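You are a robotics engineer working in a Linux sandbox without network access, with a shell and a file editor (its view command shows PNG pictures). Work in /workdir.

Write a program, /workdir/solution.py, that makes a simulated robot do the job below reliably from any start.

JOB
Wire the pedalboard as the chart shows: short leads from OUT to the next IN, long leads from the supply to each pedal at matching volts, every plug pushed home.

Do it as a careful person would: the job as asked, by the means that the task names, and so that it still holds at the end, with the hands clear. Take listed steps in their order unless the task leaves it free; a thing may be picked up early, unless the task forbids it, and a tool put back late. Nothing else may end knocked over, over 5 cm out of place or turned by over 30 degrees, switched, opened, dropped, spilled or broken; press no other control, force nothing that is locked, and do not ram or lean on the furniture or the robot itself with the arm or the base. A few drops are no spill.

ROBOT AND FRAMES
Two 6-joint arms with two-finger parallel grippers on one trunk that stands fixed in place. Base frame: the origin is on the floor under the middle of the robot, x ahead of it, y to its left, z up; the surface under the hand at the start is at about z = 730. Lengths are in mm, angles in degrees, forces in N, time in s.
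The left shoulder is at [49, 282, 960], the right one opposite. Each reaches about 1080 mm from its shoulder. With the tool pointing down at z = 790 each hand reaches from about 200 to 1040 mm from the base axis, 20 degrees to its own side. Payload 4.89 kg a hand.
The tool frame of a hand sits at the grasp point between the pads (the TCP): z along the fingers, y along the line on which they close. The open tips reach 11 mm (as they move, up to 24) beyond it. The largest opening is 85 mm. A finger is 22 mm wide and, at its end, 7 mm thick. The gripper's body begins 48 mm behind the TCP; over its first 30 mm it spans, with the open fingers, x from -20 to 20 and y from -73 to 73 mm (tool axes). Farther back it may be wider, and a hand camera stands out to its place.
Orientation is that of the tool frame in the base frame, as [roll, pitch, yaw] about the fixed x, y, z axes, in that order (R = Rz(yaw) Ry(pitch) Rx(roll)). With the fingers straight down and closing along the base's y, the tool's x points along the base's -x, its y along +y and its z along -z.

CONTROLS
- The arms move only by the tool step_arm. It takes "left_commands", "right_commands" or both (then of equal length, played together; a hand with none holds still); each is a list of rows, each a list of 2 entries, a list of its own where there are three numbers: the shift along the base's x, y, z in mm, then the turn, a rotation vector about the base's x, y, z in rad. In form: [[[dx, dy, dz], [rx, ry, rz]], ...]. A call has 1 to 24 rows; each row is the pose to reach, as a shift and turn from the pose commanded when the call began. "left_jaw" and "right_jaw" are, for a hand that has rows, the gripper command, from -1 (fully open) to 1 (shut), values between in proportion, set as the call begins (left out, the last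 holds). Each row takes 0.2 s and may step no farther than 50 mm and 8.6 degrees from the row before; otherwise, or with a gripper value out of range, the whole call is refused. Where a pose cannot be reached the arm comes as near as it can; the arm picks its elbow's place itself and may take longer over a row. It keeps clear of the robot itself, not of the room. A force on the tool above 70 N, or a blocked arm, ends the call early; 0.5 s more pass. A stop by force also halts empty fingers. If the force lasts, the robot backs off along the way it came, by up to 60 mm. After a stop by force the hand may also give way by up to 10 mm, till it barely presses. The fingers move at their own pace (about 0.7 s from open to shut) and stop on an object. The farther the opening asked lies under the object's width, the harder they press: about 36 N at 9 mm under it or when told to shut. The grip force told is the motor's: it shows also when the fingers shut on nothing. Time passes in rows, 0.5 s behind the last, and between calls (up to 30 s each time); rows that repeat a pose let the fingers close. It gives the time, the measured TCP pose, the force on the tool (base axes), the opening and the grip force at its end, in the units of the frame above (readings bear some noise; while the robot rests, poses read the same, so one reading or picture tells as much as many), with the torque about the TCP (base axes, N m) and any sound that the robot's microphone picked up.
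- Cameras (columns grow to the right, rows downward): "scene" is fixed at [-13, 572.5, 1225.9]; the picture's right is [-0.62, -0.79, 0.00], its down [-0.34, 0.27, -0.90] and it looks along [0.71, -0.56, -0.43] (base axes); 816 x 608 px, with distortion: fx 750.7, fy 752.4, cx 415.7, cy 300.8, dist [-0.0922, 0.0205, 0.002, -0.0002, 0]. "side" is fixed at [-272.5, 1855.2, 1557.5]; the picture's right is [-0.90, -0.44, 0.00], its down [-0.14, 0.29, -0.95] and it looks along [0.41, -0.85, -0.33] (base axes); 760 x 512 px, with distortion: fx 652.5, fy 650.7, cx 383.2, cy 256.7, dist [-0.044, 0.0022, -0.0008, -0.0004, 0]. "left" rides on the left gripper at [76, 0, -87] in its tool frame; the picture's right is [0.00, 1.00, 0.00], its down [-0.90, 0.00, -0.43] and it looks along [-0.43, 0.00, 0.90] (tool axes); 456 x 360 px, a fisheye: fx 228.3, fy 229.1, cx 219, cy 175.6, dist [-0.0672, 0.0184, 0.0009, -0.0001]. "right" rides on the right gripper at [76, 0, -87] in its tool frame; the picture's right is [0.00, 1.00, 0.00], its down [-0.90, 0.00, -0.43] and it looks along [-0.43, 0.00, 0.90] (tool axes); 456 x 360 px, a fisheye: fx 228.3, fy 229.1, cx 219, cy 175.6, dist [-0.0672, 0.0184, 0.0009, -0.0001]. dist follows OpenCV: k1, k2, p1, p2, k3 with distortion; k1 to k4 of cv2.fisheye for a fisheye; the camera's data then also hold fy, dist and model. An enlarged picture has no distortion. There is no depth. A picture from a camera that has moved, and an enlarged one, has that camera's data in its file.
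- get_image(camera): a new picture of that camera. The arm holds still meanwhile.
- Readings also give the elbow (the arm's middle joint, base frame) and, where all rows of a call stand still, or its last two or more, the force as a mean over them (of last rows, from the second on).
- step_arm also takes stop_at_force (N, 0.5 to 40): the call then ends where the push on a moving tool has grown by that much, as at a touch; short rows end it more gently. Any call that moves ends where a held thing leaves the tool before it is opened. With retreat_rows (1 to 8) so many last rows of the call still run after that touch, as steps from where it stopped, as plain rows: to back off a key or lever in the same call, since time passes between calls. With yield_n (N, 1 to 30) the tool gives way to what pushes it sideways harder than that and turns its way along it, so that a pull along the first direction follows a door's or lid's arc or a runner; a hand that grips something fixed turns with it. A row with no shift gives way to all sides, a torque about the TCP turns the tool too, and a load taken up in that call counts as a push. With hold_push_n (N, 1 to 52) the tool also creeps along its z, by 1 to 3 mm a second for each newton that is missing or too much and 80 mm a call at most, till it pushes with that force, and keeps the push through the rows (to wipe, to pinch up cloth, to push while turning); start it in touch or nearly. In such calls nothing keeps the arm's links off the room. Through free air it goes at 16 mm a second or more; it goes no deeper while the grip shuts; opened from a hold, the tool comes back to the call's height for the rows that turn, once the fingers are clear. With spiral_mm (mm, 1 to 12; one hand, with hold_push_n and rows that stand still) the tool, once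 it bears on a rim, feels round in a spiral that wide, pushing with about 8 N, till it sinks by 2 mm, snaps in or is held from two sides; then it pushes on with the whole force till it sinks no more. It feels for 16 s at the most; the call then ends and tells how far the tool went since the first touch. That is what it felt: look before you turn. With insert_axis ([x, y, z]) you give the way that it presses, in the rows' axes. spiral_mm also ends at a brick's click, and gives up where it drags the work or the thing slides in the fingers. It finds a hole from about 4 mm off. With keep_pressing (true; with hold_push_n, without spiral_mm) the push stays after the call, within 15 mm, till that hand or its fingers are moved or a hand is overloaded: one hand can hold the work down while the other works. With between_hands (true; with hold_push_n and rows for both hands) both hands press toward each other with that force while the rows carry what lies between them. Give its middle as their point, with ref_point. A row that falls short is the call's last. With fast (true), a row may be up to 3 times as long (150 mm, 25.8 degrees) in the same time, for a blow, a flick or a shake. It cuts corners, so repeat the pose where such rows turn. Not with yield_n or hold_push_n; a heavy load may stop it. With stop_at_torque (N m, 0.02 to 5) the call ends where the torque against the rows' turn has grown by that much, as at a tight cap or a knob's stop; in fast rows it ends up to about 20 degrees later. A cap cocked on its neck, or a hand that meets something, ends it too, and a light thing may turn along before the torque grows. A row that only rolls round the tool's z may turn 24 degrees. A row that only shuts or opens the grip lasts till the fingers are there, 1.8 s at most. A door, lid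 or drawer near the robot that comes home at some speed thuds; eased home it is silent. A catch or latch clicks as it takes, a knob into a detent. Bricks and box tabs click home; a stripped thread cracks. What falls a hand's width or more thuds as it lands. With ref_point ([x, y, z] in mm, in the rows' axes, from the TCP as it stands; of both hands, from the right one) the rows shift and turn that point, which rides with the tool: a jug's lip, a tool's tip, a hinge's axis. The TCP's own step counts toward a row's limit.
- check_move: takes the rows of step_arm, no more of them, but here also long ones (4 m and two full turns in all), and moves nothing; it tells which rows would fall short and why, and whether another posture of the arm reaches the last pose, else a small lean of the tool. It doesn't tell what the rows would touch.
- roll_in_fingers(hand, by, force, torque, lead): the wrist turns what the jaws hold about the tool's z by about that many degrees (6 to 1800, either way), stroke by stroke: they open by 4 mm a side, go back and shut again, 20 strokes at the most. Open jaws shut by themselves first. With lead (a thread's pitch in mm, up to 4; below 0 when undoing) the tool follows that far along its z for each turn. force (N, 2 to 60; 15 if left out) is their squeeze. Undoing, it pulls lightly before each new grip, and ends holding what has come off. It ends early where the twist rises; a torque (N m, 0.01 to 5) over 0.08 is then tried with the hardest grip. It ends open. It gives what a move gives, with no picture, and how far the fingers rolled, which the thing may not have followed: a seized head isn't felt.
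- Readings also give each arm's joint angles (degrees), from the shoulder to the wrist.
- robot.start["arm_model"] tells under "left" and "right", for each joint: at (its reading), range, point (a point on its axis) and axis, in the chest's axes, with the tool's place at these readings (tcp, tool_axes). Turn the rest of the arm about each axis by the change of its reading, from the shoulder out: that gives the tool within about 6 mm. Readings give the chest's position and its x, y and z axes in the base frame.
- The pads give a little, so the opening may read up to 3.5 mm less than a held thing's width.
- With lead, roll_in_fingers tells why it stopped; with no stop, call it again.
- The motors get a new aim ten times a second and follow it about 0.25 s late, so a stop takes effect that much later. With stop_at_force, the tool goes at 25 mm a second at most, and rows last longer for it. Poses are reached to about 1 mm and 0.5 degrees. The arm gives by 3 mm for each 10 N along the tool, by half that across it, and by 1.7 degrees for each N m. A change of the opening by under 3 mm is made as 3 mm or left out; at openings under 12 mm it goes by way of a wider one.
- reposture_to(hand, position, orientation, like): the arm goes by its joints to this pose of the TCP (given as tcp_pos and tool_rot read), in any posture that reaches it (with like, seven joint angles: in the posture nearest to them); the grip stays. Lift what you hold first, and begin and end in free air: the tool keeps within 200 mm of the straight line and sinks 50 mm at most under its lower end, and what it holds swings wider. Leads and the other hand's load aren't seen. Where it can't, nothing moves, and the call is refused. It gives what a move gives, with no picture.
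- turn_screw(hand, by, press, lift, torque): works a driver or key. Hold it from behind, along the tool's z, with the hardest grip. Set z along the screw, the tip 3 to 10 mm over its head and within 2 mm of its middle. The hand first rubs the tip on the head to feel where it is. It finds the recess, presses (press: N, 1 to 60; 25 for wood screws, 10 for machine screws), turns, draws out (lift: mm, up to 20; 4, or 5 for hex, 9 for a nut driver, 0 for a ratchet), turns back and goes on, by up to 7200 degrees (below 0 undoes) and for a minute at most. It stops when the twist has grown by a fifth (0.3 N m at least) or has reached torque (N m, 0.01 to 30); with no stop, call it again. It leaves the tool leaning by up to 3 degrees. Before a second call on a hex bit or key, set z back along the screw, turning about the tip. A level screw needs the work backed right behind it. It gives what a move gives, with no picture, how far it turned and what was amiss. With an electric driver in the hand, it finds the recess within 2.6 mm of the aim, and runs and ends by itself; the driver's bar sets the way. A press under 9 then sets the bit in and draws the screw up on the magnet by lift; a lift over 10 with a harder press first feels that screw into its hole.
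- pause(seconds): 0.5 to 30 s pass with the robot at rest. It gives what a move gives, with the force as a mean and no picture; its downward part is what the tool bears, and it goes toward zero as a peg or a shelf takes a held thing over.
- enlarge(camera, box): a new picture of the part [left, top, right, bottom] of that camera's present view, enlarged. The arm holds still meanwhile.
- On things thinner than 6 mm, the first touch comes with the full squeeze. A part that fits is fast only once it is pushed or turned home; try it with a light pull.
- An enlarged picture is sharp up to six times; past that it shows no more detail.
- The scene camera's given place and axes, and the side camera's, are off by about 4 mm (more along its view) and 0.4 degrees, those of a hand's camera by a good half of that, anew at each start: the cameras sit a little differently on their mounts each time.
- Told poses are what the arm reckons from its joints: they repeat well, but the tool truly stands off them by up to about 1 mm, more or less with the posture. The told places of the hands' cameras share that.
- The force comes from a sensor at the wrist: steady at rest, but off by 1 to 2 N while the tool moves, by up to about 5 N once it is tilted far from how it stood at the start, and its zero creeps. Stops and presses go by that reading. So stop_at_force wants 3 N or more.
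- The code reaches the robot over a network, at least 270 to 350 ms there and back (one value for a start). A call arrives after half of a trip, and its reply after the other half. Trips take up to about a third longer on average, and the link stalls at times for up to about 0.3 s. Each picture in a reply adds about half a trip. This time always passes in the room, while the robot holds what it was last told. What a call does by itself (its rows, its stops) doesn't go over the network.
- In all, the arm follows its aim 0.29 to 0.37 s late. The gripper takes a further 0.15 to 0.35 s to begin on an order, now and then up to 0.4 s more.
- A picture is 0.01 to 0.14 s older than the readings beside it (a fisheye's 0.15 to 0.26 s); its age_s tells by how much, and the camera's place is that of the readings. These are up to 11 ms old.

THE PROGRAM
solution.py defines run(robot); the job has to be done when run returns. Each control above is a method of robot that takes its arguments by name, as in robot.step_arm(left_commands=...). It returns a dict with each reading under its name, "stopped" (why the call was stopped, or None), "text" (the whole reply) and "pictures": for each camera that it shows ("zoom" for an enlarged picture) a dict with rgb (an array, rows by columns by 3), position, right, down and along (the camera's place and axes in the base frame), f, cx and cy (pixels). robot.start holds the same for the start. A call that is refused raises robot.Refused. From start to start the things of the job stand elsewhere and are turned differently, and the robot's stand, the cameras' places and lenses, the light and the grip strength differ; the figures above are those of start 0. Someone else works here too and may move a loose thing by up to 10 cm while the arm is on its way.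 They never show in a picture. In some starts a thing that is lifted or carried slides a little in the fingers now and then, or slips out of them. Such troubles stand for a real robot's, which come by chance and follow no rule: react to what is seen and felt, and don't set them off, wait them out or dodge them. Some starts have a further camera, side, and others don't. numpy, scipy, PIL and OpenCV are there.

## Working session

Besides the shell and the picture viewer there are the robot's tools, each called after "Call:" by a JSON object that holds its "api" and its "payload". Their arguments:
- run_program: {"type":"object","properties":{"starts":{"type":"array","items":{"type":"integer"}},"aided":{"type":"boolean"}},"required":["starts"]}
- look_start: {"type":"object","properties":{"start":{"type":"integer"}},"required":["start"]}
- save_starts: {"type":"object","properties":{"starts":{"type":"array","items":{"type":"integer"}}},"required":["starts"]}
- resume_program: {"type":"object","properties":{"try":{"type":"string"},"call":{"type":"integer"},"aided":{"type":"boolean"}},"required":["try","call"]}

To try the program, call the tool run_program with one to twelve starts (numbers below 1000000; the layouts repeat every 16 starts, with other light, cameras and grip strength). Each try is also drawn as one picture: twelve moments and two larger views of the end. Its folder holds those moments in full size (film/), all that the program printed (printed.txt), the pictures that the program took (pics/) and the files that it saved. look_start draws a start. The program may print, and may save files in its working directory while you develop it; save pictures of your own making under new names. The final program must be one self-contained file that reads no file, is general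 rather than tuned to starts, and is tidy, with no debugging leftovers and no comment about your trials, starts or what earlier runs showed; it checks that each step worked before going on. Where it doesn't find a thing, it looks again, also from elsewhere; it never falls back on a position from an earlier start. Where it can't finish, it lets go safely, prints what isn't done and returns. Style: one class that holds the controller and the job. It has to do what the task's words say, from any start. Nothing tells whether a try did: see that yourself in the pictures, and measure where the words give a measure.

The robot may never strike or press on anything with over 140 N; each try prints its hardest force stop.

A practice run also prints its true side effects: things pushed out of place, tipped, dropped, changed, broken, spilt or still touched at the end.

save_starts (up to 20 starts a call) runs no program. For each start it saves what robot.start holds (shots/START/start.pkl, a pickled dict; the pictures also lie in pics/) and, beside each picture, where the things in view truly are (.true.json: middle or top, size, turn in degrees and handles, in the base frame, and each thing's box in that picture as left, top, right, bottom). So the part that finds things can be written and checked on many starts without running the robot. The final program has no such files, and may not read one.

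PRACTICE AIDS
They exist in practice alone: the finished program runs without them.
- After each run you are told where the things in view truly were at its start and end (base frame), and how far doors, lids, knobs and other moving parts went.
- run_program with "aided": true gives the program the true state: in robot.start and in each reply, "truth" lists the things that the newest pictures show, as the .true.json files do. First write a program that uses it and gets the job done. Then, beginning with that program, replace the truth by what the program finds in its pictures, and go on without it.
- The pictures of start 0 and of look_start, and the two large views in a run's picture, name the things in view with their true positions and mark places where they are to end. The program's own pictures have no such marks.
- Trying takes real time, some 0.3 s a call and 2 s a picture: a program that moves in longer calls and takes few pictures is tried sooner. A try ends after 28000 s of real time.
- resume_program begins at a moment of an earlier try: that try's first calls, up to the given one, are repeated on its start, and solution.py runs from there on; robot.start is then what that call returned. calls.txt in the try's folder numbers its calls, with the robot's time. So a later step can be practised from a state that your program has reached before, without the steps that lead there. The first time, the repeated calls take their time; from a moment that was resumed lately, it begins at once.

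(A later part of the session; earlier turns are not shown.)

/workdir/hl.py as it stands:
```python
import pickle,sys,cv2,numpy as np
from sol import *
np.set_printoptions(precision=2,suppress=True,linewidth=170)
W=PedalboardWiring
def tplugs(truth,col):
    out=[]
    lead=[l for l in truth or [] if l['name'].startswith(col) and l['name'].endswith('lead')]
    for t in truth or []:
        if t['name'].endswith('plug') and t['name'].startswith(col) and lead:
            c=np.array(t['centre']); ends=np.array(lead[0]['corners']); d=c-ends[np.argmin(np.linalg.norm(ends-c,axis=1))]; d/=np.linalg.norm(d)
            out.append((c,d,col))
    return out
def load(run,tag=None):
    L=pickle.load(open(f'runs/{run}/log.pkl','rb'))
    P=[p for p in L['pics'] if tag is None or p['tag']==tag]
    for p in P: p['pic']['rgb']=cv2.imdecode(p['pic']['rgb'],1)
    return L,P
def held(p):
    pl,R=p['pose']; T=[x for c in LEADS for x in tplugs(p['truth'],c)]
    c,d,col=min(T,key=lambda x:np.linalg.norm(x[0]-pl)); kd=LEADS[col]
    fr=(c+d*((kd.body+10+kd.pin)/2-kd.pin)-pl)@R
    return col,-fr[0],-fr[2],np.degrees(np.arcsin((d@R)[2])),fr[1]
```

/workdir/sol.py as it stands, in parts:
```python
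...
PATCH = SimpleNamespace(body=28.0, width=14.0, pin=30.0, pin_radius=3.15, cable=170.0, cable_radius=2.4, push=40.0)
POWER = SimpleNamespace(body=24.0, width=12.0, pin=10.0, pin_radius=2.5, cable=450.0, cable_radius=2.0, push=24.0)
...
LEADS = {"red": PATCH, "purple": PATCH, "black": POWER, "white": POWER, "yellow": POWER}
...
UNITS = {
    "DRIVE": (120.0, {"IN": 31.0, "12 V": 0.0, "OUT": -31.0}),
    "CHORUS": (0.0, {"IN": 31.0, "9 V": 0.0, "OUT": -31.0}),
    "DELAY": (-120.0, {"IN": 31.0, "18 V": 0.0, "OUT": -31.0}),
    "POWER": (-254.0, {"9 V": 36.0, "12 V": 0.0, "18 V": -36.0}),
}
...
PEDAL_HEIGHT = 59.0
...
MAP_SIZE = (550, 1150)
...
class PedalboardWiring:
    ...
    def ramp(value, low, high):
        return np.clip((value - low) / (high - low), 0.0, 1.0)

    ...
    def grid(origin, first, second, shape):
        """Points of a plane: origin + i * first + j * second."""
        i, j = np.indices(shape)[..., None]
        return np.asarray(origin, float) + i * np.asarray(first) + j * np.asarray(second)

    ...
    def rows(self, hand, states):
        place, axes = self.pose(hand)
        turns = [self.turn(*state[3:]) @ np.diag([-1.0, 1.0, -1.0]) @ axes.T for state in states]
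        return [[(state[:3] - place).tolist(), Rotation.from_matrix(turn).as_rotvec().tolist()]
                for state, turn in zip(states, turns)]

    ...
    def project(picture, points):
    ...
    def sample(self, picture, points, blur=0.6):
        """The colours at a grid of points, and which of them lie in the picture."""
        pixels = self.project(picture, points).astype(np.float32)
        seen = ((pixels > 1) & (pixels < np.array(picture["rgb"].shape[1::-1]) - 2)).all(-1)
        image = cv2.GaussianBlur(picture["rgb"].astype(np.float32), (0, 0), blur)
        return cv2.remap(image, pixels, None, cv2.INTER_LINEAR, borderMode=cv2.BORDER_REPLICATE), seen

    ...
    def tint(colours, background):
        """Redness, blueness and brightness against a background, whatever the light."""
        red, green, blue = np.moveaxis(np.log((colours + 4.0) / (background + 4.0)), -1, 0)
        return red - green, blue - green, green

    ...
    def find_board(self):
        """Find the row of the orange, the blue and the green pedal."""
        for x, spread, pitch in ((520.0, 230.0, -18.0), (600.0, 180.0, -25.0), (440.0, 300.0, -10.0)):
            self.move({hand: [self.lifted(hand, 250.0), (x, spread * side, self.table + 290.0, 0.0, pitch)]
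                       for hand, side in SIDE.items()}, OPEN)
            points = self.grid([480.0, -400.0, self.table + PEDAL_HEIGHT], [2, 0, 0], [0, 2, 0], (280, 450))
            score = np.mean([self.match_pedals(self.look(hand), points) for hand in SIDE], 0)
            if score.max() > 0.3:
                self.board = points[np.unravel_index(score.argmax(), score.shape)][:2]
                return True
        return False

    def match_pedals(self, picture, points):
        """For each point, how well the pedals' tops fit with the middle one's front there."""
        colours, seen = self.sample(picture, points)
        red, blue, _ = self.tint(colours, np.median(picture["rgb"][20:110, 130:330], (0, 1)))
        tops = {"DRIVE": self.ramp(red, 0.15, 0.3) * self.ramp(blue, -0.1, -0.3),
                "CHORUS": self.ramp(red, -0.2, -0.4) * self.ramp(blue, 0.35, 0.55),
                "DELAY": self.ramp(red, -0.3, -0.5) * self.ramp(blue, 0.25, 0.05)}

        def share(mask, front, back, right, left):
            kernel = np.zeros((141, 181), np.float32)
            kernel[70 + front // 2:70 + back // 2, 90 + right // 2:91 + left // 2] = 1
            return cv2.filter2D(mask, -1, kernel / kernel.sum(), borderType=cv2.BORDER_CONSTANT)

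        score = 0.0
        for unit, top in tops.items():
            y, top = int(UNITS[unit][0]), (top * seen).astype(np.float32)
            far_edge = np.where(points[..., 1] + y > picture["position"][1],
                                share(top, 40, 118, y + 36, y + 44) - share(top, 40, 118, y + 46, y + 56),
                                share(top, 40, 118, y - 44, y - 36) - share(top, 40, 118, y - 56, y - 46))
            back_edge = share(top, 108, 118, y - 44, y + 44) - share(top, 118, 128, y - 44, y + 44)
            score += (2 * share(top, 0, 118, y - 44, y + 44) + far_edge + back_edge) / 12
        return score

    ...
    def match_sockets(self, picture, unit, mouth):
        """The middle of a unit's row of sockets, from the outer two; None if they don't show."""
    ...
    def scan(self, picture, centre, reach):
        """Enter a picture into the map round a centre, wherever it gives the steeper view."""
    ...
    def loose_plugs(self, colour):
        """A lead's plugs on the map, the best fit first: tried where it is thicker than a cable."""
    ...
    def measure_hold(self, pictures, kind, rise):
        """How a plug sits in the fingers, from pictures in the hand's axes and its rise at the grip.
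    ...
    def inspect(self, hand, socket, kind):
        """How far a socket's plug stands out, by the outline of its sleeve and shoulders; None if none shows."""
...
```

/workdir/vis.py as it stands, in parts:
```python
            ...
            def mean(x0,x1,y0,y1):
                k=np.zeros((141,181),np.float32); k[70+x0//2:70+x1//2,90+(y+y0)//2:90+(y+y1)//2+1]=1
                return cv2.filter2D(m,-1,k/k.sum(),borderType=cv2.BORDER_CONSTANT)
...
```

```bash
cd /workdir; cat > t28.py <<'E'
from hl import *
import glob,re
def mk(L,p):
    w=W.__new__(W); w.board=L['board']; w.units=L['units']; w.touch=L['touch']; w.table=L['table']; w.seated=p['seated']; w.send=lambda *a:True
    w.layers={c:np.zeros(MAP_SIZE,np.float32) for c in LEADS}; w.slant=np.zeros((*MAP_SIZE,2),np.float32); w.quality=np.zeros(MAP_SIZE,np.float32); return w
def G(pic,g): return dict(pic,rgb=np.clip(pic['rgb']*g,0,255).astype(np.uint8))
for run,gains in (('021_start113',(1,1.15)),('020_start109',(1,1.15)),('021_start141',(1,0.6))):
    L,P=load(run); T=open(f'runs/{run}/log.txt').read()
    for g in gains:
        print(run,g); S=[p for p in P if p['tag'] in('find_end','clear_front')]; o=[]
        for i in list(range(0,len(S),4))[::4]:
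            w=mk(L,S[i])
            for p,t in zip(S[i:i+4],(-1,1,-1,1)): w.scan(G(p['pic'],g),p['pose'][0][:2]+[-70,170*t],np.array([300,220]))
            o.append(''.join(str(min(9,int(10*q.score))) for c in LEADS for q in w.loose_plugs(c)[:2-list(w.seated.values()).count(c)])+'/%d'%(10-len(w.seated)))
        print('  survey',*o); o=[]
        for p in [p for p in P if p['tag']=='inspect'][:12]:
            m=re.search(r'inspect \((\w+),\((\w+),([^)]+)\),kind\) -> \S+ #%d '%p['n'],T); so=(m[2],m[3]); w=mk(L,p); w.look=lambda *a:G(p['pic'],g)
            r=w.inspect(m[1],so,POWER if 'V' in so[1] else PATCH); o.append('-' if r is None else '%.1f'%r)
        print('  inspect',*o); o=[]
        for h in L['holds']:
            ps=[p for p in P if p['tag']=='present' and p['n']<=h['n']][-3:]; pos,view=L['mount'][ps[0]['cam']]
            r=w.measure_hold([{**G(p['pic'],g),'position':pos*[-1,1,-1],'view':view*[-1,1,-1]} for p in ps],PATCH if h['width']==14 else POWER,h['rise'])
            o.append('%.0f/%.0f%s'%(r.front,r.pitch,'' if r.sure else '?'))
        print('  hold',*o)
        pts=w.grid([480.0,-400.0,730+PEDAL_HEIGHT],[2,0,0],[0,2,0],(280,450)); sc=np.mean([w.match_pedals(G(p['pic'],g),pts) for p in P if p['tag']=='find_board'],0)
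        print('  board %.2f'%sc.max(),pts[np.unravel_index(sc.argmax(),sc.shape)][:2]-L['board'],end=' sockets ')
        for p in [p for p in P if p['tag']=='get_ready' and p['n']>25 and p['pose'][0][2]<840]:
            u=min(UNITS,key=lambda u:abs(L['board'][1]+UNITS[u][0]-p['pose'][0][1])); m=np.array([*(L['board']+[0,UNITS[u][0]]),L['touch'][p['cam']]+41])
            r=w.match_sockets(G(p['pic'],g),u,m); print('-' if r is None else np.round(r-m[:2],1),end='')
        print()
E
python3 t28.py
```

```text
021_start113 1
  survey 9999999899/10 999988896/9 98989/6 9887/4 999/3 78/3 /2
  inspect 0.0 0.0 0.4 -0.4 -0.2 0.2 -0.2 0.0 0.0 -0.4
  hold 17/0 17/2 15/-1 17/1 18/0 17/0 17/1 18/0 19/-2 19/0
  board 0.55 [-9.05  0.42] sockets [-0.1  0.2][-0.5  0.5][-0.6  0.5][-0.1  0.2][-0.1 -0. ][ 0.3 -0.4][ 0.9 -0.3][ 0.4 -0.6]
021_start113 1.15
  survey 9999969999/10 99999896/9 9999/6 8877/4 789/3 9/3 /2
  inspect 0.0 0.2 0.4 -0.4 -0.2 0.2 -0.2 0.0 0.0 -0.2
  hold 17/0 17/2 15/-1 17/1 18/0 17/0 17/1 18/0 19/-2 19/0
  board 0.40 [-3.05  0.42] sockets [-0.1  0.2][-0.5  0.5][-0.6  0.5][-0.1  0.2][-0.1 -0. ][ 0.3 -0.4][ 0.9 -0.3][ 0.4 -0.6]
020_start109 1
  survey 9899989999/10 999989899/9 99999/5 99/2
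  inspect 0.2 0.4 -0.2 0.0 1.2 0.6 0.4 0.2 0.6 0.8 0.6 0.0
  hold 17/0 16/2 18/-2 17/4 17/0 17/0 16/0 17/-0 18/-2 18/0
  board 0.40 [-15.21  -5.89] sockets [-0.  -0.1][ 0.4 -0.3][-0.4 -0.5][0.5 0.1][0.4 0.3][-0.4  0.2][-0.1  0.2][-0.3 -0. ]
020_start109 1.15
  survey 9899889999/10 999879899/9 97999/5 89/2
  inspect 0.4 0.4 -0.2 0.0 1.2 0.6 0.4 0.2 0.6 0.8 0.6 0.0
  hold 17/0 16/2 18/-2 17/4 17/0 17/0 16/0 17/-0 18/-2 18/0
  board 0.34 [-55.21  -7.89] sockets [-0.  -0.1][ 0.4 -0.3][-0.4 -0.5][0.5 0.1][0.4 0.3][-0.4  0.2][-0.1  0.2][-0.3 -0. ]
021_start141 1
  survey 9899889999/10 9999989999/10 9998999999/10 999999899/9 999999/6 99/2
  inspect 0.0 0.0 0.4 -0.2 0.2 0.4 0.4 0.4 0.4 0.4
  hold 12/-4 18/6 4/-25? 16/0 16/2 16/1 17/2 17/2 16/2 17/0 16/1 18/0 17/0
  board 0.60 [-7.11 -4.01] sockets [-0.1 -0.1][ 0.2 -0.2][ 0.2 -0.1][ 0.2 -0.1][-0.6 -0.2][-0.2  0.1][0.7 0.7][-0.3 -0. ]
021_start141 0.6
  survey 9899889999/10 9999989999/10 9998989999/10 999999899/9 999999/6 99/2
  inspect 0.0 0.0 0.4 -0.2 0.2 0.4 0.4 0.4 0.4 0.2
  hold 12/-4 18/6 4/-25? 16/0 16/2 16/1 17/2 17/2 16/2 17/0 16/1 18/0 17/0
  board 0.59 [-7.11 -4.01] sockets [-0.1 -0.1][ 0.2 -0.2][ 0.2 -0.1][ 0.2 -0.1][-0.6 -0.2][-0.2  0.1][0.7 0.7][-0.3 -0. ]
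```

```bash
cd /workdir; cat > t29.py <<'E'
exec(open('t28.py').read().split("for run,gains")[0])
L,P=load('021_start113'); S=[p for p in P if p['tag'] in('find_end','clear_front')]
print([(S[i]['n'],len(S[i]['seated']),int(S[i]['pose'][0][0])) for i in range(0,len(S),4)][-9:])
for i in range(len(S)-8,len(S),4):
    w=mk(L,S[i])
    for p,t in zip(S[i:i+4],(-1,1,-1,1)): w.scan(p['pic'],p['pose'][0][:2]+[-70,170*t],np.array([300,220]))
    print(S[i]['n'],[(c,[round(float(q.score),2) for q in w.loose_plugs(c)]) for c in LEADS])
L,P=load('020_start109','find_board'); w=W.__new__(W); rows=[]
pts=w.grid([L['board'][0]+170,300,730+PEDAL_HEIGHT],[-1.2,0,0],[0,-1.2,0],(230,370))
for g in (1,1.15):
    row=[]
    for p in P:
        pic=G(p['pic'],g); c,seen=w.sample(pic,pts); bg=np.median(pic['rgb'][20:110,130:330],(0,1)); red,blue,_=w.tint(c,bg)
        m=np.stack([w.ramp(red,.15,.3)*w.ramp(blue,-.1,-.3),w.ramp(red,-.3,-.5)*w.ramp(blue,.25,.05),w.ramp(red,-.2,-.4)*w.ramp(blue,.35,.55)],-1)*255
        row+=[c,m]; print(g,p['cam'],bg,[(c[120,j].astype(int),np.round([red[120,j],blue[120,j]],2)) for j in (50,150,250)])
    rows.append(np.hstack(row))
cv2.imwrite('v/a.png',np.vstack(rows).astype(np.uint8)[...,::-1])
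E
python3 t29.py
```

```text
[(345, 7, 472), (354, 7, 593), (359, 7, 643), (364, 7, 472), (373, 7, 592), (404, 8, 592), (409, 8, 643), (414, 8, 472), (445, 9, 593)]
414 [('red', []), ('purple', []), ('black', [0.94]), ('white', []), ('yellow', [1.0, 0.62])]
445 [('red', []), ('purple', []), ('black', []), ('white', []), ('yellow', [1.01, 0.64, 0.63])]
1 left [255. 255. 217.] [(array([196, 141,  92]), array([ 0.32, -0.26])), (array([ 94, 131, 176]), array([-0.32,  0.45])), (array([ 88, 148, 106]), array([-0.5 , -0.16]))]
1 right [211. 185. 149.] [(array([239, 173, 109]), array([ 0.19, -0.23])), (array([106, 155, 224]), array([-0.5 ,  0.57])), (array([ 93, 175, 123]), array([-0.74, -0.14]))]
1.15 left [255. 255. 249.] [(array([222, 162, 105]), array([ 0.31, -0.4 ])), (array([108, 150, 200]), array([-0.32,  0.3 ])), (array([101, 170, 121]), array([-0.5, -0.3]))]
1.15 right [242. 212. 171.] [(array([254, 198, 125]), array([ 0.11, -0.24])), (array([122, 178, 252]), array([-0.5 ,  0.55])), (array([107, 201, 141]), array([-0.75, -0.14]))]
```

View /workdir/v/a.png

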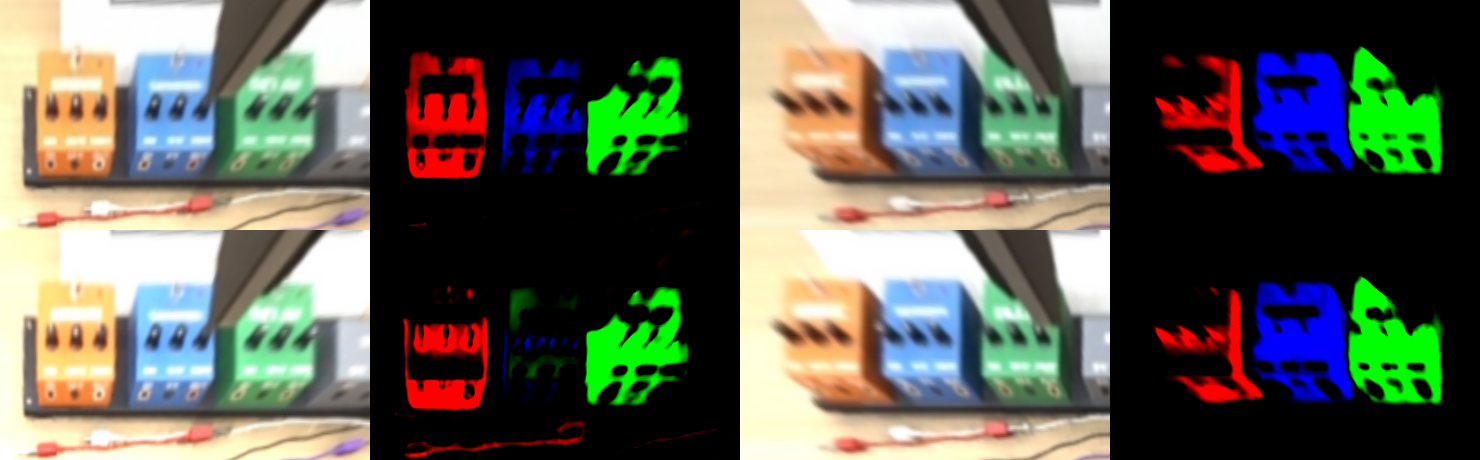

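```bash
cd /workdir; cat > t30.py <<'E'
exec(open('t28.py').read().split("for run,gains")[0])
L,P=load('021_start113'); S=[p for p in P if p['tag'] in('find_end','clear_front')]; rows=[]
for n in (404,409):
    i=[p['n'] for p in S].index(n); w=mk(L,S[i])
    for p,t in zip(S[i:i+4],(-1,1,-1,1)): w.scan(p['pic'],p['pose'][0][:2]+[-70,170*t],np.array([300,220]))
    print(n,[(c,[(round(float(q.score),2),q.place.round()) for q in w.loose_plugs(c)]) for c in ('black','yellow')])
    im=np.zeros((*MAP_SIZE,3))
    for c,k in dict(red=(255,0,0),purple=(160,0,255),black=(0,160,160),white=(255,255,255),yellow=(255,255,0)).items(): im+=w.layers[c][...,None]*k
    rows.append(np.hstack([np.clip(im,0,255)[440:140:-1,900:400:-1],cv2.resize(S[i]['pic']['rgb'],(300,300))]))
    pic=S[i]['pic']
    for pt in ([490,196,741.],[500,118,741.],[450,150,730]):
        u,v=W.project(pic,np.array(pt)).astype(int); print(pic['rgb'][v-1:v+2,u-1:u+2].mean((0,1)))
cv2.imwrite('v/a.png',np.hstack(rows).astype(np.uint8)[...,::-1])
E
python3 t30.py
```

```text
404 [('black', []), ('yellow', [(1.01, array([498., 117.])), (0.66, array([ 634., -163.])), (0.62, array([ 586., -174.]))])]
[254.11 254.78 213.56]
[253.78 254.44 117.33]
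[254.11 240.22 184.89]
409 [('black', []), ('yellow', [])]
[ 40.89  66.67 103.56]
[254.33 241.11 189.11]
[nan nan nan]/workdir/t30.py:12: RuntimeWarning: Mean of empty slice.
  u,v=W.project(pic,np.array(pt)).astype(int); print(pic['rgb'][v-1:v+2,u-1:u+2].mean((0,1)))
numpy/_core/_methods.py:136: RuntimeWarning: invalid value encountered in divide
  ret = um.true_divide(
```

View /workdir/v/a.png

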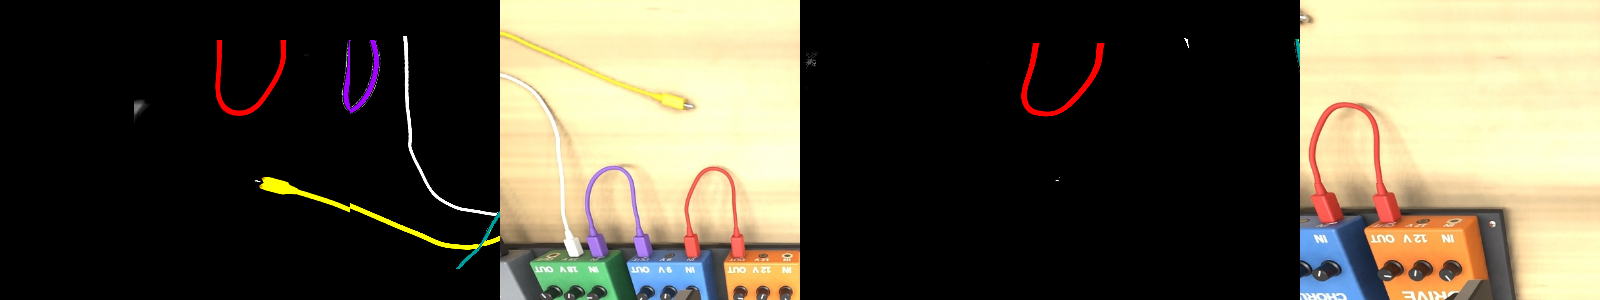

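```bash
cd /workdir; python3 - <<'E'
s=open('sol.py').read()
def rep(a,b):
    global s
    assert s.count(a)==1,(s.count(a),a)
    s=s.replace(a,b)
rep('''        """For each point, how well the pedals' tops fit with the middle one's front there."""
        colours, seen = self.sample(picture, points)
        red, blue, _ = self.tint(colours, np.median(picture["rgb"][20:110, 130:330], (0, 1)))
''','''        """For each point, how well the pedals' tops and the board's dark edge fit with the middle front there."""
        table = np.median(picture["rgb"][20:110, 130:330], (0, 1))
        ground, seen = self.sample(picture, points - [0.0, 0.0, PEDAL_HEIGHT])
        dark = (self.ramp(self.tint(ground, table)[2], -0.4, -0.7) * seen).astype(np.float32)
        colours, seen = self.sample(picture, points)
        red, blue, _ = self.tint(colours, table)
''')
rep('''        score = 0.0
        for unit, top in tops.items():''','''        score = (share(dark, 0, 12, -160, 160) - share(dark, -16, -4, -160, 160)) / 5
        for unit, top in tops.items():''')
rep("if score.max() > 0.3:","if score.max() > 0.35:")
open('sol.py','w').write(s)
E
cat > t31.py <<'E'
exec(open('t28.py').read().split("for run,gains")[0])
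import sol_v7
pts=W.grid([480.0,-400.0,730+PEDAL_HEIGHT],[2,0,0],[0,2,0],(280,450)); R={}
for d in sorted(glob.glob('runs/01[5-9]*')+glob.glob('runs/02*')):
    try: L,P=load(d[5:],'find_board')
    except Exception: continue
    for g in (0.6,1,1.15,1.3):
        for k,cls in (('old',sol_v7.PedalboardWiring),('new',W)):
            w=cls.__new__(cls); sc=np.mean([w.match_pedals(G(p['pic'],g),pts) for p in P[:2]],0)
            R.setdefault((k,g),[]).append((sc.max(),*(pts[np.unravel_index(sc.argmax(),sc.shape)][:2]-L['board'])))
for k in sorted(R): print(k,len(R[k]),'min',np.min(R[k],0),'median',np.median(R[k],0),'max',np.max(R[k],0))
E
python3 t31.py; grep "find_end (black,1)" runs/021_start113/log.txt | cut -c1-120
```

```text
    find_end (black,1) -> {colour=black heading=96.00 score=0.94 place=[369.0,144.6]} #417 
numpy/_core/fromnumeric.py:3860: RuntimeWarning: Mean of empty slice.
  return _methods._mean(a, axis=axis, dtype=dtype,
numpy/_core/_methods.py:144: RuntimeWarning: invalid value encountered in scalar divide
  ret = ret.dtype.type(ret / rcount)
Traceback (most recent call last):
  File "/workdir/t31.py", line 10, in <module>
    R.setdefault((k,g),[]).append((sc.max(),*(pts[np.unravel_index(sc.argmax(),sc.shape)][:2]-L['board'])))
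                                              ~~~~~~~~~~~~~~~~~~~~~~~~~~~~~~~~~~~~~~~~~~~~~~~^~~~~~~~~~~
ValueError: operands could not be broadcast together with shapes (2,450,3) (2,) 
```

```bash
cd /workdir; sed -i 's/    except Exception: continue/    except Exception: continue\n    if not P: continue/' t31.py; python3 t31.py
```

```text
('new', 0.6) 58 min [  0.38 -10.6   -7.89] median [ 0.67 -1.61 -1.86] max [0.85 4.53 7.99]
('new', 1) 58 min [  0.39 -10.6   -7.89] median [ 0.68 -1.65 -1.86] max [0.85 4.53 7.99]
('new', 1.15) 58 min [  0.36 -10.6  -11.89] median [ 0.66 -1.41 -1.91] max [0.85 2.82 7.99]
('new', 1.3) 58 min [  0.29 -11.25 -11.89] median [ 0.55 -1.15 -2.08] max [0.82 6.53 7.99]
('old', 0.6) 58 min [  0.28 -61.59  -7.62] median [ 0.55 -7.04 -1.97] max [0.68 0.74 5.99]
('old', 1) 58 min [  0.29 -61.34  -7.7 ] median [ 0.56 -7.   -2.03] max [0.69 0.74 5.99]
('old', 1.15) 58 min [  0.25 -63.32  -7.89] median [ 0.53 -7.   -2.11] max [0.69 0.74 5.99]
('old', 1.3) 58 min [  0.19 -67.59 -11.87] median [ 0.45 -8.62 -2.12] max [0.67 0.74 7.99]
```

```bash
cd /workdir; sed -i 's/if score.max() > 0.35:/if score.max() > 0.3:/' sol.py; awk 'length>120' sol.py; python3 -c "import sol"; cp sol.py sol_v8.py; cat sol.py dev.py > solution.py
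```

```text
(no output)
```

Call:
{"api": "run_program", "payload": {"starts": [208,209,210,211,212,213,215,217,218,221,222,223], "aided": true}}

```text
start 208: the program ran to its end; ended at 909 s after 433 calls; force stops 0; side effects: none; picture: runs/022_start208/film.png
truly, at the start (base frame, mm): red patch lead middle [682.0, 245.0, 736.0]; red patch plug middle [716.0, 358.0, 737.0], turned 162.0 degrees; red patch plug middle [638.0, 135.0, 737.0], turned -20.0 degrees; purple patch lead middle [713.0, -199.0, 733.0]; purple patch plug middle [705.0, -81.0, 737.0], turned 99.0 degrees; purple patch plug middle [725.0, -316.0, 737.0], turned 104.0 degrees; black power lead middle [677.0, 59.0, 732.0]; black power plug middle [666.0, 305.0, 736.0], turned -85.0 degrees; black power plug middle [689.0, -186.0, 736.0], turned -78.0 degrees; white power lead middle [618.0, 39.0, 732.0]; white power plug middle [633.0, 285.0, 736.0], turned 85.0 degrees; white power plug middle [603.0, -206.0, 736.0], turned 78.0 degrees; yellow power lead middle [537.0, 121.0, 732.0]; yellow power plug middle [596.0, 360.0, 736.0], turned 76.0 degrees; yellow power plug middle [479.0, -117.0, 736.0], turned 94.0 degrees; wiring chart middle [953.0, 14.0, 863.0], turned -89.0 degrees
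truly, at the end (base frame, mm): red patch lead middle [648.0, 151.0, 763.0]; red patch plug middle [720.0, 181.0, 771.0], turned 90.0 degrees; red patch plug middle [720.0, 123.0, 771.0], turned 90.0 degrees; purple patch lead middle [648.0, 33.0, 761.0]; purple patch plug middle [720.0, 61.0, 771.0], turned -136.0 degrees; purple patch plug middle [720.0, 3.0, 771.0], turned 10.0 degrees; black power lead middle [612.0, 12.0, 750.0]; black power plug middle [712.0, 92.0, 771.0], turned 174.0 degrees; black power plug middle [712.0, -126.0, 771.0], turned 29.0 degrees; white power lead middle [628.0, 25.0, 755.0]; white power plug middle [712.0, 212.0, 771.0], turned 165.0 degrees; white power plug middle [712.0, -162.0, 771.0], turned -41.0 degrees; yellow power lead middle [588.0, -112.0, 747.0]; yellow power plug middle [712.0, -28.0, 771.0], turned 165.0 degrees; yellow power plug middle [712.0, -198.0, 771.0], turned 7.0 degrees

start 209: the program ran to its end; ended at 931 s after 466 calls; force stops 0; side effects: none; picture: runs/022_start209/film.png
truly, at the start (base frame, mm): red patch lead middle [666.0, 234.0, 733.0]; red patch plug middle [680.0, 351.0, 737.0], turned 89.0 degrees; red patch plug middle [653.0, 117.0, 737.0], turned 88.0 degrees; purple patch lead middle [666.0, -191.0, 733.0]; purple patch plug middle [645.0, -75.0, 737.0], turned 105.0 degrees; purple patch plug middle [686.0, -307.0, 737.0], turned 106.0 degrees; black power lead middle [578.0, -57.0, 732.0]; black power plug middle [551.0, 187.0, 736.0], turned 97.0 degrees; black power plug middle [606.0, -301.0, 736.0], turned 86.0 degrees; white power lead middle [555.0, 53.0, 732.0]; white power plug middle [557.0, 299.0, 736.0], turned 31.0 degrees; white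 power plug middle [552.0, -193.0, 736.0], turned 86.0 degrees; yellow power lead middle [531.0, -123.0, 732.0]; yellow power plug middle [501.0, 120.0, 736.0], turned 99.0 degrees; yellow power plug middle [560.0, -367.0, 736.0], turned 109.0 degrees; wiring chart middle [903.0, 81.0, 863.0], turned -89.0 degrees
truly, at the end (base frame, mm): red patch lead middle [598.0, 153.0, 760.0]; red patch plug middle [670.0, 181.0, 771.0], turned -121.0 degrees; red patch plug middle [670.0, 123.0, 771.0], turned -65.0 degrees; purple patch lead middle [598.0, 35.0, 762.0]; purple patch plug middle [670.0, 61.0, 771.0], turned 119.0 degrees; purple patch plug middle [670.0, 3.0, 771.0], turned 52.0 degrees; black power lead middle [554.0, -83.0, 748.0]; black power plug middle [662.0, -28.0, 770.0], turned -178.0 degrees; black power plug middle [662.0, -198.0, 771.0], turned 78.0 degrees; white power lead middle [544.0, -12.0, 747.0]; white power plug middle [662.0, 92.0, 771.0], turned 178.0 degrees; white power plug middle [662.0, -126.0, 771.0], turned -17.0 degrees; yellow power lead middle [579.0, 23.0, 759.0]; yellow power plug middle [662.0, 212.0, 771.0], turned 41.0 degrees; yellow power plug middle [661.0, -162.0, 770.0], turned 4.0 degrees

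start 210: the program ran to its end; ended at 1064 s after 518 calls; force stops 0; side effects: none; picture: runs/022_start210/film.png
truly, at the start (base frame, mm): red patch lead middle [672.0, 205.0, 735.0]; red patch plug middle [710.0, 317.0, 737.0], turned 59.0 degrees; red patch plug middle [629.0, 95.0, 737.0], turned 67.0 degrees; purple patch lead middle [672.0, -173.0, 733.0]; purple patch plug middle [667.0, -55.0, 737.0], turned 97.0 degrees; purple patch plug middle [675.0, -291.0, 737.0], turned 98.0 degrees; black power lead middle [634.0, -69.0, 733.0]; black power plug middle [689.0, 169.0, 736.0], turned 80.0 degrees; black power plug middle [576.0, -306.0, 736.0], turned 17.0 degrees; white power lead middle [657.0, 145.0, 734.0]; white power plug middle [606.0, 385.0, 736.0], turned 99.0 degrees; white power plug middle [708.0, -95.0, 736.0], turned 109.0 degrees; yellow power lead middle [612.0, -23.0, 733.0]; yellow power plug middle [606.0, 223.0, 736.0], turned -84.0 degrees; yellow power plug middle [614.0, -268.0, 736.0], turned 94.0 degrees
truly, at the end (base frame, mm): red patch lead middle [648.0, 153.0, 761.0]; red patch plug middle [720.0, 181.0, 771.0], turned 115.0 degrees; red patch plug middle [720.0, 123.0, 771.0], turned -11.0 degrees; purple patch lead middle [648.0, 34.0, 762.0]; purple patch plug middle [720.0, 61.0, 771.0], turned -150.0 degrees; purple patch plug middle [720.0, 3.0, 771.0], turned -61.0 degrees; black power lead middle [591.0, -103.0, 748.0]; black power plug middle [712.0, -28.0, 771.0], turned 178.0 degrees; black power plug middle [712.0, -198.0, 771.0], turned 53.0 degrees; white power lead middle [595.0, -15.0, 749.0]; white power plug middle [712.0, 92.0, 771.0], turned -70.0 degrees;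 white power plug middle [712.0, -126.0, 771.0], turned -129.0 degrees; yellow power lead middle [631.0, 21.0, 763.0]; yellow power plug middle [712.0, 212.0, 771.0], turned 12.0 degrees; yellow power plug middle [712.0, -162.0, 771.0], turned 36.0 degrees

start 211: the program ran to its end; ended at 978 s after 456 calls; force stops 0; side effects: none; picture: runs/022_start211/film.png
truly, at the start (base frame, mm): red patch lead middle [739.0, 145.0, 733.0]; red patch plug middle [758.0, 261.0, 737.0], turned 86.0 degrees; red patch plug middle [720.0, 28.0, 737.0], turned 85.0 degrees; purple patch lead middle [749.0, -266.0, 735.0]; purple patch plug middle [700.0, -158.0, 737.0], turned 115.0 degrees; purple patch plug middle [789.0, -376.0, 737.0], turned -77.0 degrees; black power lead middle [708.0, -77.0, 733.0]; black power plug middle [649.0, 162.0, 736.0], turned 105.0 degrees; black power plug middle [753.0, -318.0, 736.0], turned -75.0 degrees; white power lead middle [692.0, -8.0, 732.0]; white power plug middle [684.0, 234.0, 736.0], turned 70.0 degrees; white power plug middle [694.0, -253.0, 736.0], turned 86.0 degrees; yellow power lead middle [591.0, -46.0, 732.0]; yellow power plug middle [569.0, 199.0, 736.0], turned 94.0 degrees; yellow power plug middle [613.0, -290.0, 736.0], turned 113.0 degrees
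truly, at the end (base frame, mm): red patch lead middle [698.0, 53.0, 761.0]; red patch plug middle [770.0, 81.0, 771.0], turned 136.0 degrees; red patch plug middle [770.0, 23.0, 771.0], turned -21.0 degrees; purple patch lead middle [698.0, -65.0, 761.0]; purple patch plug middle [770.0, -39.0, 771.0], turned -155.0 degrees; purple patch plug middle [770.0, -97.0, 771.0], turned 15.0 degrees; black power lead middle [664.0, -82.0, 748.0]; black power plug middle [762.0, -8.0, 770.0], turned -174.0 degrees; black power plug middle [762.0, -226.0, 770.0], turned 3.0 degrees; white power lead middle [679.0, -76.0, 753.0]; white power plug middle [762.0, 112.0, 771.0], turned -159.0 degrees; white power plug middle [762.0, -262.0, 771.0], turned 19.0 degrees; yellow power lead middle [638.0, -212.0, 747.0]; yellow power plug middle [762.0, -128.0, 770.0], turned -171.0 degrees; yellow power plug middle [762.0, -298.0, 771.0], turned -58.0 degrees

start 212: the program ran to its end; ended at 891 s after 422 calls; force stops 0; side effects: none; picture: runs/022_start212/film.png
truly, at the start (base frame, mm): red patch lead middle [700.0, 217.0, 733.0]; red patch plug middle [680.0, 333.0, 737.0], turned 107.0 degrees; red patch plug middle [718.0, 100.0, 737.0], turned 103.0 degrees; purple patch lead middle [719.0, -105.0, 733.0]; purple patch plug middle [723.0, 13.0, 737.0], turned 93.0 degrees; purple patch plug middle [713.0, -223.0, 737.0], turned 94.0 degrees; black power lead middle [736.0, 48.0, 732.0]; black power plug middle [722.0, 293.0, 736.0], turned 90.0 degrees; black power plug middle [750.0, -198.0, 736.0], turned 78.0 degrees; white power lead middle [663.0, -1.0, 732.0]; white power plug middle [646.0, 244.0, 736.0], turned 90.0 degrees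; white power plug middle [679.0, -246.0, 736.0], turned 88.0 degrees; yellow power lead middle [639.0, -79.0, 732.0]; yellow power plug middle [597.0, 163.0, 736.0], turned 99.0 degrees; yellow power plug middle [682.0, -322.0, 736.0], turned 118.0 degrees
truly, at the end (base frame, mm): red patch lead middle [698.0, 153.0, 760.0]; red patch plug middle [770.0, 181.0, 771.0], turned 122.0 degrees; red patch plug middle [770.0, 123.0, 771.0], turned -27.0 degrees; purple patch lead middle [698.0, 34.0, 762.0]; purple patch plug middle [770.0, 61.0, 771.0], turned 119.0 degrees; purple patch plug middle [770.0, 3.0, 771.0], turned 31.0 degrees; black power lead middle [682.0, 26.0, 755.0]; black power plug middle [762.0, 212.0, 771.0], turned 157.0 degrees; black power plug middle [762.0, -162.0, 771.0], turned 11.0 degrees; white power lead middle [647.0, -24.0, 746.0]; white power plug middle [762.0, 92.0, 771.0], turned -137.0 degrees; white power plug middle [762.0, -126.0, 771.0], turned 16.0 degrees; yellow power lead middle [639.0, -115.0, 747.0]; yellow power plug middle [762.0, -28.0, 771.0], turned -175.0 degrees; yellow power plug middle [762.0, -198.0, 771.0], turned 22.0 degrees

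start 213: the program ran to its end; ended at 901 s after 437 calls; force stops 0; side effects: none; picture: runs/022_start213/film.png
truly, at the start (base frame, mm): red patch lead middle [757.0, 217.0, 734.0]; red patch plug middle [741.0, 333.0, 737.0], turned 22.0 degrees; red patch plug middle [775.0, 100.0, 738.0], turned 179.0 degrees; purple patch lead middle [788.0, -152.0, 733.0]; purple patch plug middle [770.0, -35.0, 737.0], turned 104.0 degrees; purple patch plug middle [806.0, -269.0, 737.0], turned 105.0 degrees; black power lead middle [702.0, -84.0, 732.0]; black power plug middle [731.0, 160.0, 736.0], turned -59.0 degrees; black power plug middle [671.0, -327.0, 736.0], turned -81.0 degrees; white power lead middle [656.0, 75.0, 732.0]; white power plug middle [630.0, 319.0, 736.0], turned 97.0 degrees; white power plug middle [682.0, -169.0, 736.0], turned 93.0 degrees; yellow power lead middle [737.0, -11.0, 732.0]; yellow power plug middle [788.0, 230.0, 736.0], turned -99.0 degrees; yellow power plug middle [694.0, -253.0, 736.0], turned -112.0 degrees
truly, at the end (base frame, mm): red patch lead middle [748.0, 154.0, 761.0]; red patch plug middle [820.0, 181.0, 771.0], turned 173.0 degrees; red patch plug middle [820.0, 123.0, 771.0], turned -15.0 degrees; purple patch lead middle [748.0, 34.0, 762.0]; purple patch plug middle [820.0, 61.0, 771.0], turned 157.0 degrees; purple patch plug middle [820.0, 3.0, 771.0], turned -1.0 degrees; black power lead middle [699.0, -89.0, 748.0]; black power plug middle [812.0, -28.0, 771.0], turned 131.0 degrees; black power plug middle [812.0, -198.0, 771.0], turned -30.0 degrees; white power lead middle [729.0, 24.0, 759.0]; white power plug middle [812.0, 212.0, 771.0], turned 161.0 degrees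; white power plug middle [812.0, -162.0, 771.0], turned 25.0 degrees; yellow power lead middle [698.0, 1.0, 747.0]; yellow power plug middle [812.0, 92.0, 771.0], turned 159.0 degrees; yellow power plug middle [812.0, -126.0, 771.0], turned 25.0 degrees

start 215: the program ran to its end; ended at 963 s after 470 calls; force stops 0; side effects: none; picture: runs/022_start215/film.png
truly, at the start (base frame, mm): red patch lead middle [690.0, 227.0, 734.0]; red patch plug middle [726.0, 340.0, 737.0], turned 67.0 degrees; red patch plug middle [650.0, 116.0, 737.0], turned 70.0 degrees; purple patch lead middle [696.0, -181.0, 735.0]; purple patch plug middle [654.0, -71.0, 737.0], turned 111.0 degrees; purple patch plug middle [733.0, -293.0, 737.0], turned 124.0 degrees; black power lead middle [696.0, -44.0, 732.0]; black power plug middle [715.0, 200.0, 736.0], turned 78.0 degrees; black power plug middle [675.0, -288.0, 736.0], turned 89.0 degrees; white power lead middle [676.0, 151.0, 733.0]; white power plug middle [651.0, 394.0, 736.0], turned 74.0 degrees; white power plug middle [713.0, -91.0, 736.0], turned 103.0 degrees; yellow power lead middle [512.0, -61.0, 732.0]; yellow power plug middle [554.0, 181.0, 736.0], turned 79.0 degrees; yellow power plug middle [470.0, -303.0, 736.0], turned 98.0 degrees
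truly, at the end (base frame, mm): red patch lead middle [648.0, 153.0, 760.0]; red patch plug middle [720.0, 181.0, 771.0], turned -94.0 degrees; red patch plug middle [720.0, 123.0, 771.0], turned -21.0 degrees; purple patch lead middle [648.0, 33.0, 766.0]; purple patch plug middle [720.0, 61.0, 771.0], turned -90.0 degrees; purple patch plug middle [720.0, 3.0, 771.0], turned -90.0 degrees; black power lead middle [593.0, -19.0, 748.0]; black power plug middle [712.0, 92.0, 771.0], turned -161.0 degrees; black power plug middle [712.0, -126.0, 771.0], turned -6.0 degrees; white power lead middle [637.0, 20.0, 754.0]; white power plug middle [712.0, 212.0, 771.0], turned -177.0 degrees; white power plug middle [712.0, -162.0, 771.0], turned -8.0 degrees; yellow power lead middle [601.0, -82.0, 749.0]; yellow power plug middle [712.0, -28.0, 771.0], turned -160.0 degrees; yellow power plug middle [712.0, -198.0, 771.0], turned 0.0 degrees
truly, parts that move: mailer right inner wall turns from 90 (shut) to 0 (open) degrees: -0 at the start, -0 to -0 on the way, -0 at the end

start 217: the program ran to its end; ended at 794 s after 377 calls; force stops 0; side effects: none; picture: runs/022_start217/film.png
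truly, at the start (base frame, mm): red patch lead middle [737.0, 157.0, 733.0]; red patch plug middle [734.0, 275.0, 737.0], turned 97.0 degrees; red patch plug middle [740.0, 39.0, 737.0], turned 96.0 degrees; purple patch lead middle [706.0, -233.0, 733.0]; purple patch plug middle [695.0, -115.0, 737.0], turned 100.0 degrees; purple patch plug middle [716.0, -350.0, 737.0], turned 102.0 degrees; black power lead middle [637.0, 24.0, 733.0]; black power plug middle [591.0, 265.0, 736.0], turned 134.0 degrees; black power plug middle [682.0, -217.0, 736.0], turned 93.0 degrees; white power lead middle [654.0, 94.0, 732.0]; white power plug middle [683.0, 334.0, 736.0], turned 95.0 degrees; white power plug middle [612.0, -141.0, 736.0], turned 53.0 degrees; yellow power lead middle [554.0, -27.0, 732.0]; yellow power plug middle [558.0, 218.0, 736.0], turned 89.0 degrees; yellow power plug middle [551.0, -273.0, 736.0], turned 107.0 degrees
truly, at the end (base frame, mm): red patch lead middle [698.0, 104.0, 761.0]; red patch plug middle [770.0, 131.0, 771.0], turned 113.0 degrees; red patch plug middle [770.0, 73.0, 771.0], turned 3.0 degrees; purple patch lead middle [698.0, -16.0, 762.0]; purple patch plug middle [770.0, 11.0, 771.0], turned 146.0 degrees; purple patch plug middle [770.0, -47.0, 771.0], turned 21.0 degrees; black power lead middle [681.0, -25.0, 755.0]; black power plug middle [762.0, 162.0, 771.0], turned 102.0 degrees; black power plug middle [762.0, -212.0, 771.0], turned -19.0 degrees; white power lead middle [646.0, -58.0, 746.0]; white power plug middle [762.0, 42.0, 771.0], turned -130.0 degrees; white power plug middle [762.0, -176.0, 771.0], turned -58.0 degrees; yellow power lead middle [638.0, -165.0, 748.0]; yellow power plug middle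 [762.0, -78.0, 771.0], turned -102.0 degrees; yellow power plug middle [762.0, -248.0, 771.0], turned -22.0 degrees

start 218: the program ran to its end; ended at 970 s after 475 calls; force stops 0; side effects: none; picture: runs/022_start218/film.png
truly, at the start (base frame, mm): red patch lead middle [685.0, 84.0, 733.0]; red patch plug middle [670.0, 201.0, 737.0], turned 102.0 degrees; red patch plug middle [704.0, -32.0, 737.0], turned 102.0 degrees; purple patch lead middle [671.0, -119.0, 733.0]; purple patch plug middle [655.0, -2.0, 737.0], turned 103.0 degrees; purple patch plug middle [687.0, -236.0, 737.0], turned 104.0 degrees; black power lead middle [621.0, -108.0, 732.0]; black power plug middle [625.0, 137.0, 736.0], turned 86.0 degrees; black power plug middle [616.0, -354.0, 736.0], turned 83.0 degrees; white power lead middle [667.0, 106.0, 732.0]; white power plug middle [636.0, 349.0, 736.0], turned 101.0 degrees; white power plug middle [706.0, -134.0, 736.0], turned 87.0 degrees; yellow power lead middle [574.0, 10.0, 732.0]; yellow power plug middle [558.0, 256.0, 736.0], turned 93.0 degrees; yellow power plug middle [590.0, -235.0, 736.0], turned 112.0 degrees
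truly, at the end (base frame, mm): red patch lead middle [649.0, 156.0, 761.0]; red patch plug middle [720.0, 181.0, 771.0], turned 105.0 degrees; red patch plug middle [720.0, 123.0, 771.0], turned -17.0 degrees; purple patch lead middle [648.0, 34.0, 761.0]; purple patch plug middle [720.0, 61.0, 771.0], turned 175.0 degrees; purple patch plug middle [720.0, 3.0, 771.0], turned 13.0 degrees; black power lead middle [601.0, -89.0, 747.0]; black power plug middle [712.0, -28.0, 771.0], turned 149.0 degrees; black power plug middle [712.0, -198.0, 771.0], turned 156.0 degrees; white power lead middle [598.0, 3.0, 746.0]; white power plug middle [712.0, 92.0, 771.0], turned 156.0 degrees; white power plug middle [712.0, -126.0, 771.0], turned -59.0 degrees; yellow power lead middle [630.0, 23.0, 759.0]; yellow power plug middle [712.0, 212.0, 771.0], turned -162.0 degrees; yellow power plug middle [712.0, -162.0, 771.0], turned -16.0 degrees

start 221: the program ran to its end; ended at 994 s after 502 calls; force stops 0; side effects: none; picture: runs/022_start221/film.png
truly, at the start (base frame, mm): red patch lead middle [687.0, 141.0, 733.0]; red patch plug middle [676.0, 259.0, 737.0], turned 173.0 degrees; red patch plug middle [698.0, 24.0, 740.0], turned -2.0 degrees; purple patch lead middle [657.0, -75.0, 733.0]; purple patch plug middle [631.0, 40.0, 737.0], turned 108.0 degrees; purple patch plug middle [684.0, -190.0, 737.0], turned 110.0 degrees; black power lead middle [684.0, -64.0, 732.0]; black power plug middle [622.0, 173.0, 736.0], turned 104.0 degrees; black power plug middle [749.0, -301.0, 736.0], turned 104.0 degrees; white power lead middle [710.0, -72.0, 733.0]; white power plug middle [693.0, 173.0, 738.0], turned 2.0 degrees;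 white power plug middle [700.0, -315.0, 736.0], turned 128.0 degrees; yellow power lead middle [556.0, 52.0, 732.0]; yellow power plug middle [562.0, 298.0, 736.0], turned 88.0 degrees; yellow power plug middle [550.0, -193.0, 736.0], turned 107.0 degrees; wiring chart middle [951.0, 20.0, 863.0], turned -90.0 degrees
truly, at the end (base frame, mm): red patch lead middle [648.0, 153.0, 761.0]; red patch plug middle [720.0, 181.0, 771.0], turned 152.0 degrees; red patch plug middle [720.0, 123.0, 771.0], turned -1.0 degrees; purple patch lead middle [648.0, 34.0, 761.0]; purple patch plug middle [720.0, 61.0, 771.0], turned 108.0 degrees; purple patch plug middle [720.0, 3.0, 771.0], turned -3.0 degrees; black power lead middle [612.0, 7.0, 746.0]; black power plug middle [712.0, 92.0, 771.0], turned 150.0 degrees; black power plug middle [712.0, -126.0, 771.0], turned -3.0 degrees; white power lead middle [589.0, -115.0, 747.0]; white power plug middle [712.0, -28.0, 771.0], turned 166.0 degrees; white power plug middle [712.0, -198.0, 771.0], turned -5.0 degrees; yellow power lead middle [631.0, 23.0, 752.0]; yellow power plug middle [712.0, 212.0, 771.0], turned 160.0 degrees; yellow power plug middle [712.0, -162.0, 771.0], turned 1.0 degrees

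start 222: the program ran to its end; ended at 1026 s after 490 calls; force stops 0; side effects: none; picture: runs/022_start222/film.png
truly, at the start (base frame, mm): red patch lead middle [677.0, 227.0, 733.0]; red patch plug middle [671.0, 345.0, 737.0], turned 98.0 degrees; red patch plug middle [683.0, 109.0, 737.0], turned 97.0 degrees; purple patch lead middle [694.0, -129.0, 733.0]; purple patch plug middle [685.0, -12.0, 737.0], turned 99.0 degrees; purple patch plug middle [702.0, -247.0, 737.0], turned 101.0 degrees; black power lead middle [633.0, 119.0, 733.0]; black power plug middle [571.0, 357.0, 736.0], turned 16.0 degrees; black power plug middle [701.0, -117.0, 738.0], turned -163.0 degrees; white power lead middle [623.0, -91.0, 732.0]; white power plug middle [635.0, 152.0, 736.0], turned 84.0 degrees; white power plug middle [607.0, -331.0, 736.0], turned 63.0 degrees; yellow power lead middle [577.0, -26.0, 733.0]; yellow power plug middle [512.0, 211.0, 736.0], turned -12.0 degrees; yellow power plug middle [646.0, -261.0, 736.0], turned 116.0 degrees
truly, at the end (base frame, mm): red patch lead middle [649.0, 156.0, 760.0]; red patch plug middle [720.0, 181.0, 771.0], turned 139.0 degrees; red patch plug middle [720.0, 123.0, 771.0], turned -33.0 degrees; purple patch lead middle [648.0, 34.0, 761.0]; purple patch plug middle [720.0, 61.0, 771.0], turned 142.0 degrees; purple patch plug middle [720.0, 3.0, 771.0], turned 0.0 degrees; black power lead middle [633.0, 23.0, 753.0]; black power plug middle [712.0, 212.0, 771.0], turned 172.0 degrees; black power plug middle [712.0, -162.0, 771.0], turned 144.0 degrees; white power lead middle [597.0, -90.0, 748.0]; white power plug middle [712.0, -28.0, 771.0], turned 159.0 degrees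; white power plug middle [712.0, -198.0, 771.0], turned 34.0 degrees; yellow power lead middle [602.0, -40.0, 747.0]; yellow power plug middle [712.0, 92.0, 771.0], turned -133.0 degrees; yellow power plug middle [712.0, -126.0, 771.0], turned 50.0 degrees

start 223: the program ran to its end; ended at 957 s after 471 calls; force stops 0; side effects: none; picture: runs/022_start223/film.png
truly, at the start (base frame, mm): red patch lead middle [679.0, 306.0, 733.0]; red patch plug middle [726.0, 414.0, 737.0], turned 74.0 degrees; red patch plug middle [635.0, 197.0, 737.0], turned 73.0 degrees; purple patch lead middle [604.0, -113.0, 735.0]; purple patch plug middle [565.0, -1.0, 737.0], turned 111.0 degrees; purple patch plug middle [629.0, -228.0, 737.0], turned 103.0 degrees; black power lead middle [601.0, 32.0, 732.0]; black power plug middle [632.0, 276.0, 736.0], turned 74.0 degrees; black power plug middle [574.0, -212.0, 736.0], turned -87.0 degrees; white power lead middle [635.0, 118.0, 732.0]; white power plug middle [610.0, 362.0, 736.0], turned 97.0 degrees; white power plug middle [661.0, -127.0, 736.0], turned 90.0 degrees; yellow power lead middle [513.0, -105.0, 732.0]; yellow power plug middle [478.0, 139.0, 736.0], turned 97.0 degrees; yellow power plug middle [548.0, -348.0, 736.0], turned 116.0 degrees; wiring chart middle [901.0, 20.0, 863.0], turned -90.0 degrees
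truly, at the end (base frame, mm): red patch lead middle [599.0, 155.0, 761.0]; red patch plug middle [670.0, 181.0, 771.0], turned 90.0 degrees; red patch plug middle [670.0, 123.0, 771.0], turned 124.0 degrees; purple patch lead middle [598.0, 34.0, 762.0]; purple patch plug middle [670.0, 61.0, 771.0], turned 116.0 degrees; purple patch plug middle [670.0, 3.0, 771.0], turned 31.0 degrees; black power lead middle [581.0, 25.0, 759.0]; black power plug middle [662.0, 212.0, 771.0], turned -54.0 degrees; black power plug middle [662.0, -162.0, 771.0], turned 28.0 degrees; white power lead middle [552.0, 5.0, 746.0]; white power plug middle [662.0, 92.0, 771.0], turned 155.0 degrees; white power plug middle [662.0, -126.0, 771.0], turned -23.0 degrees; yellow power lead middle [548.0, -96.0, 747.0]; yellow power plug middle [662.0, -28.0, 771.0], turned 142.0 degrees; yellow power plug middle [662.0, -198.0, 771.0], turned -77.0 degrees
```

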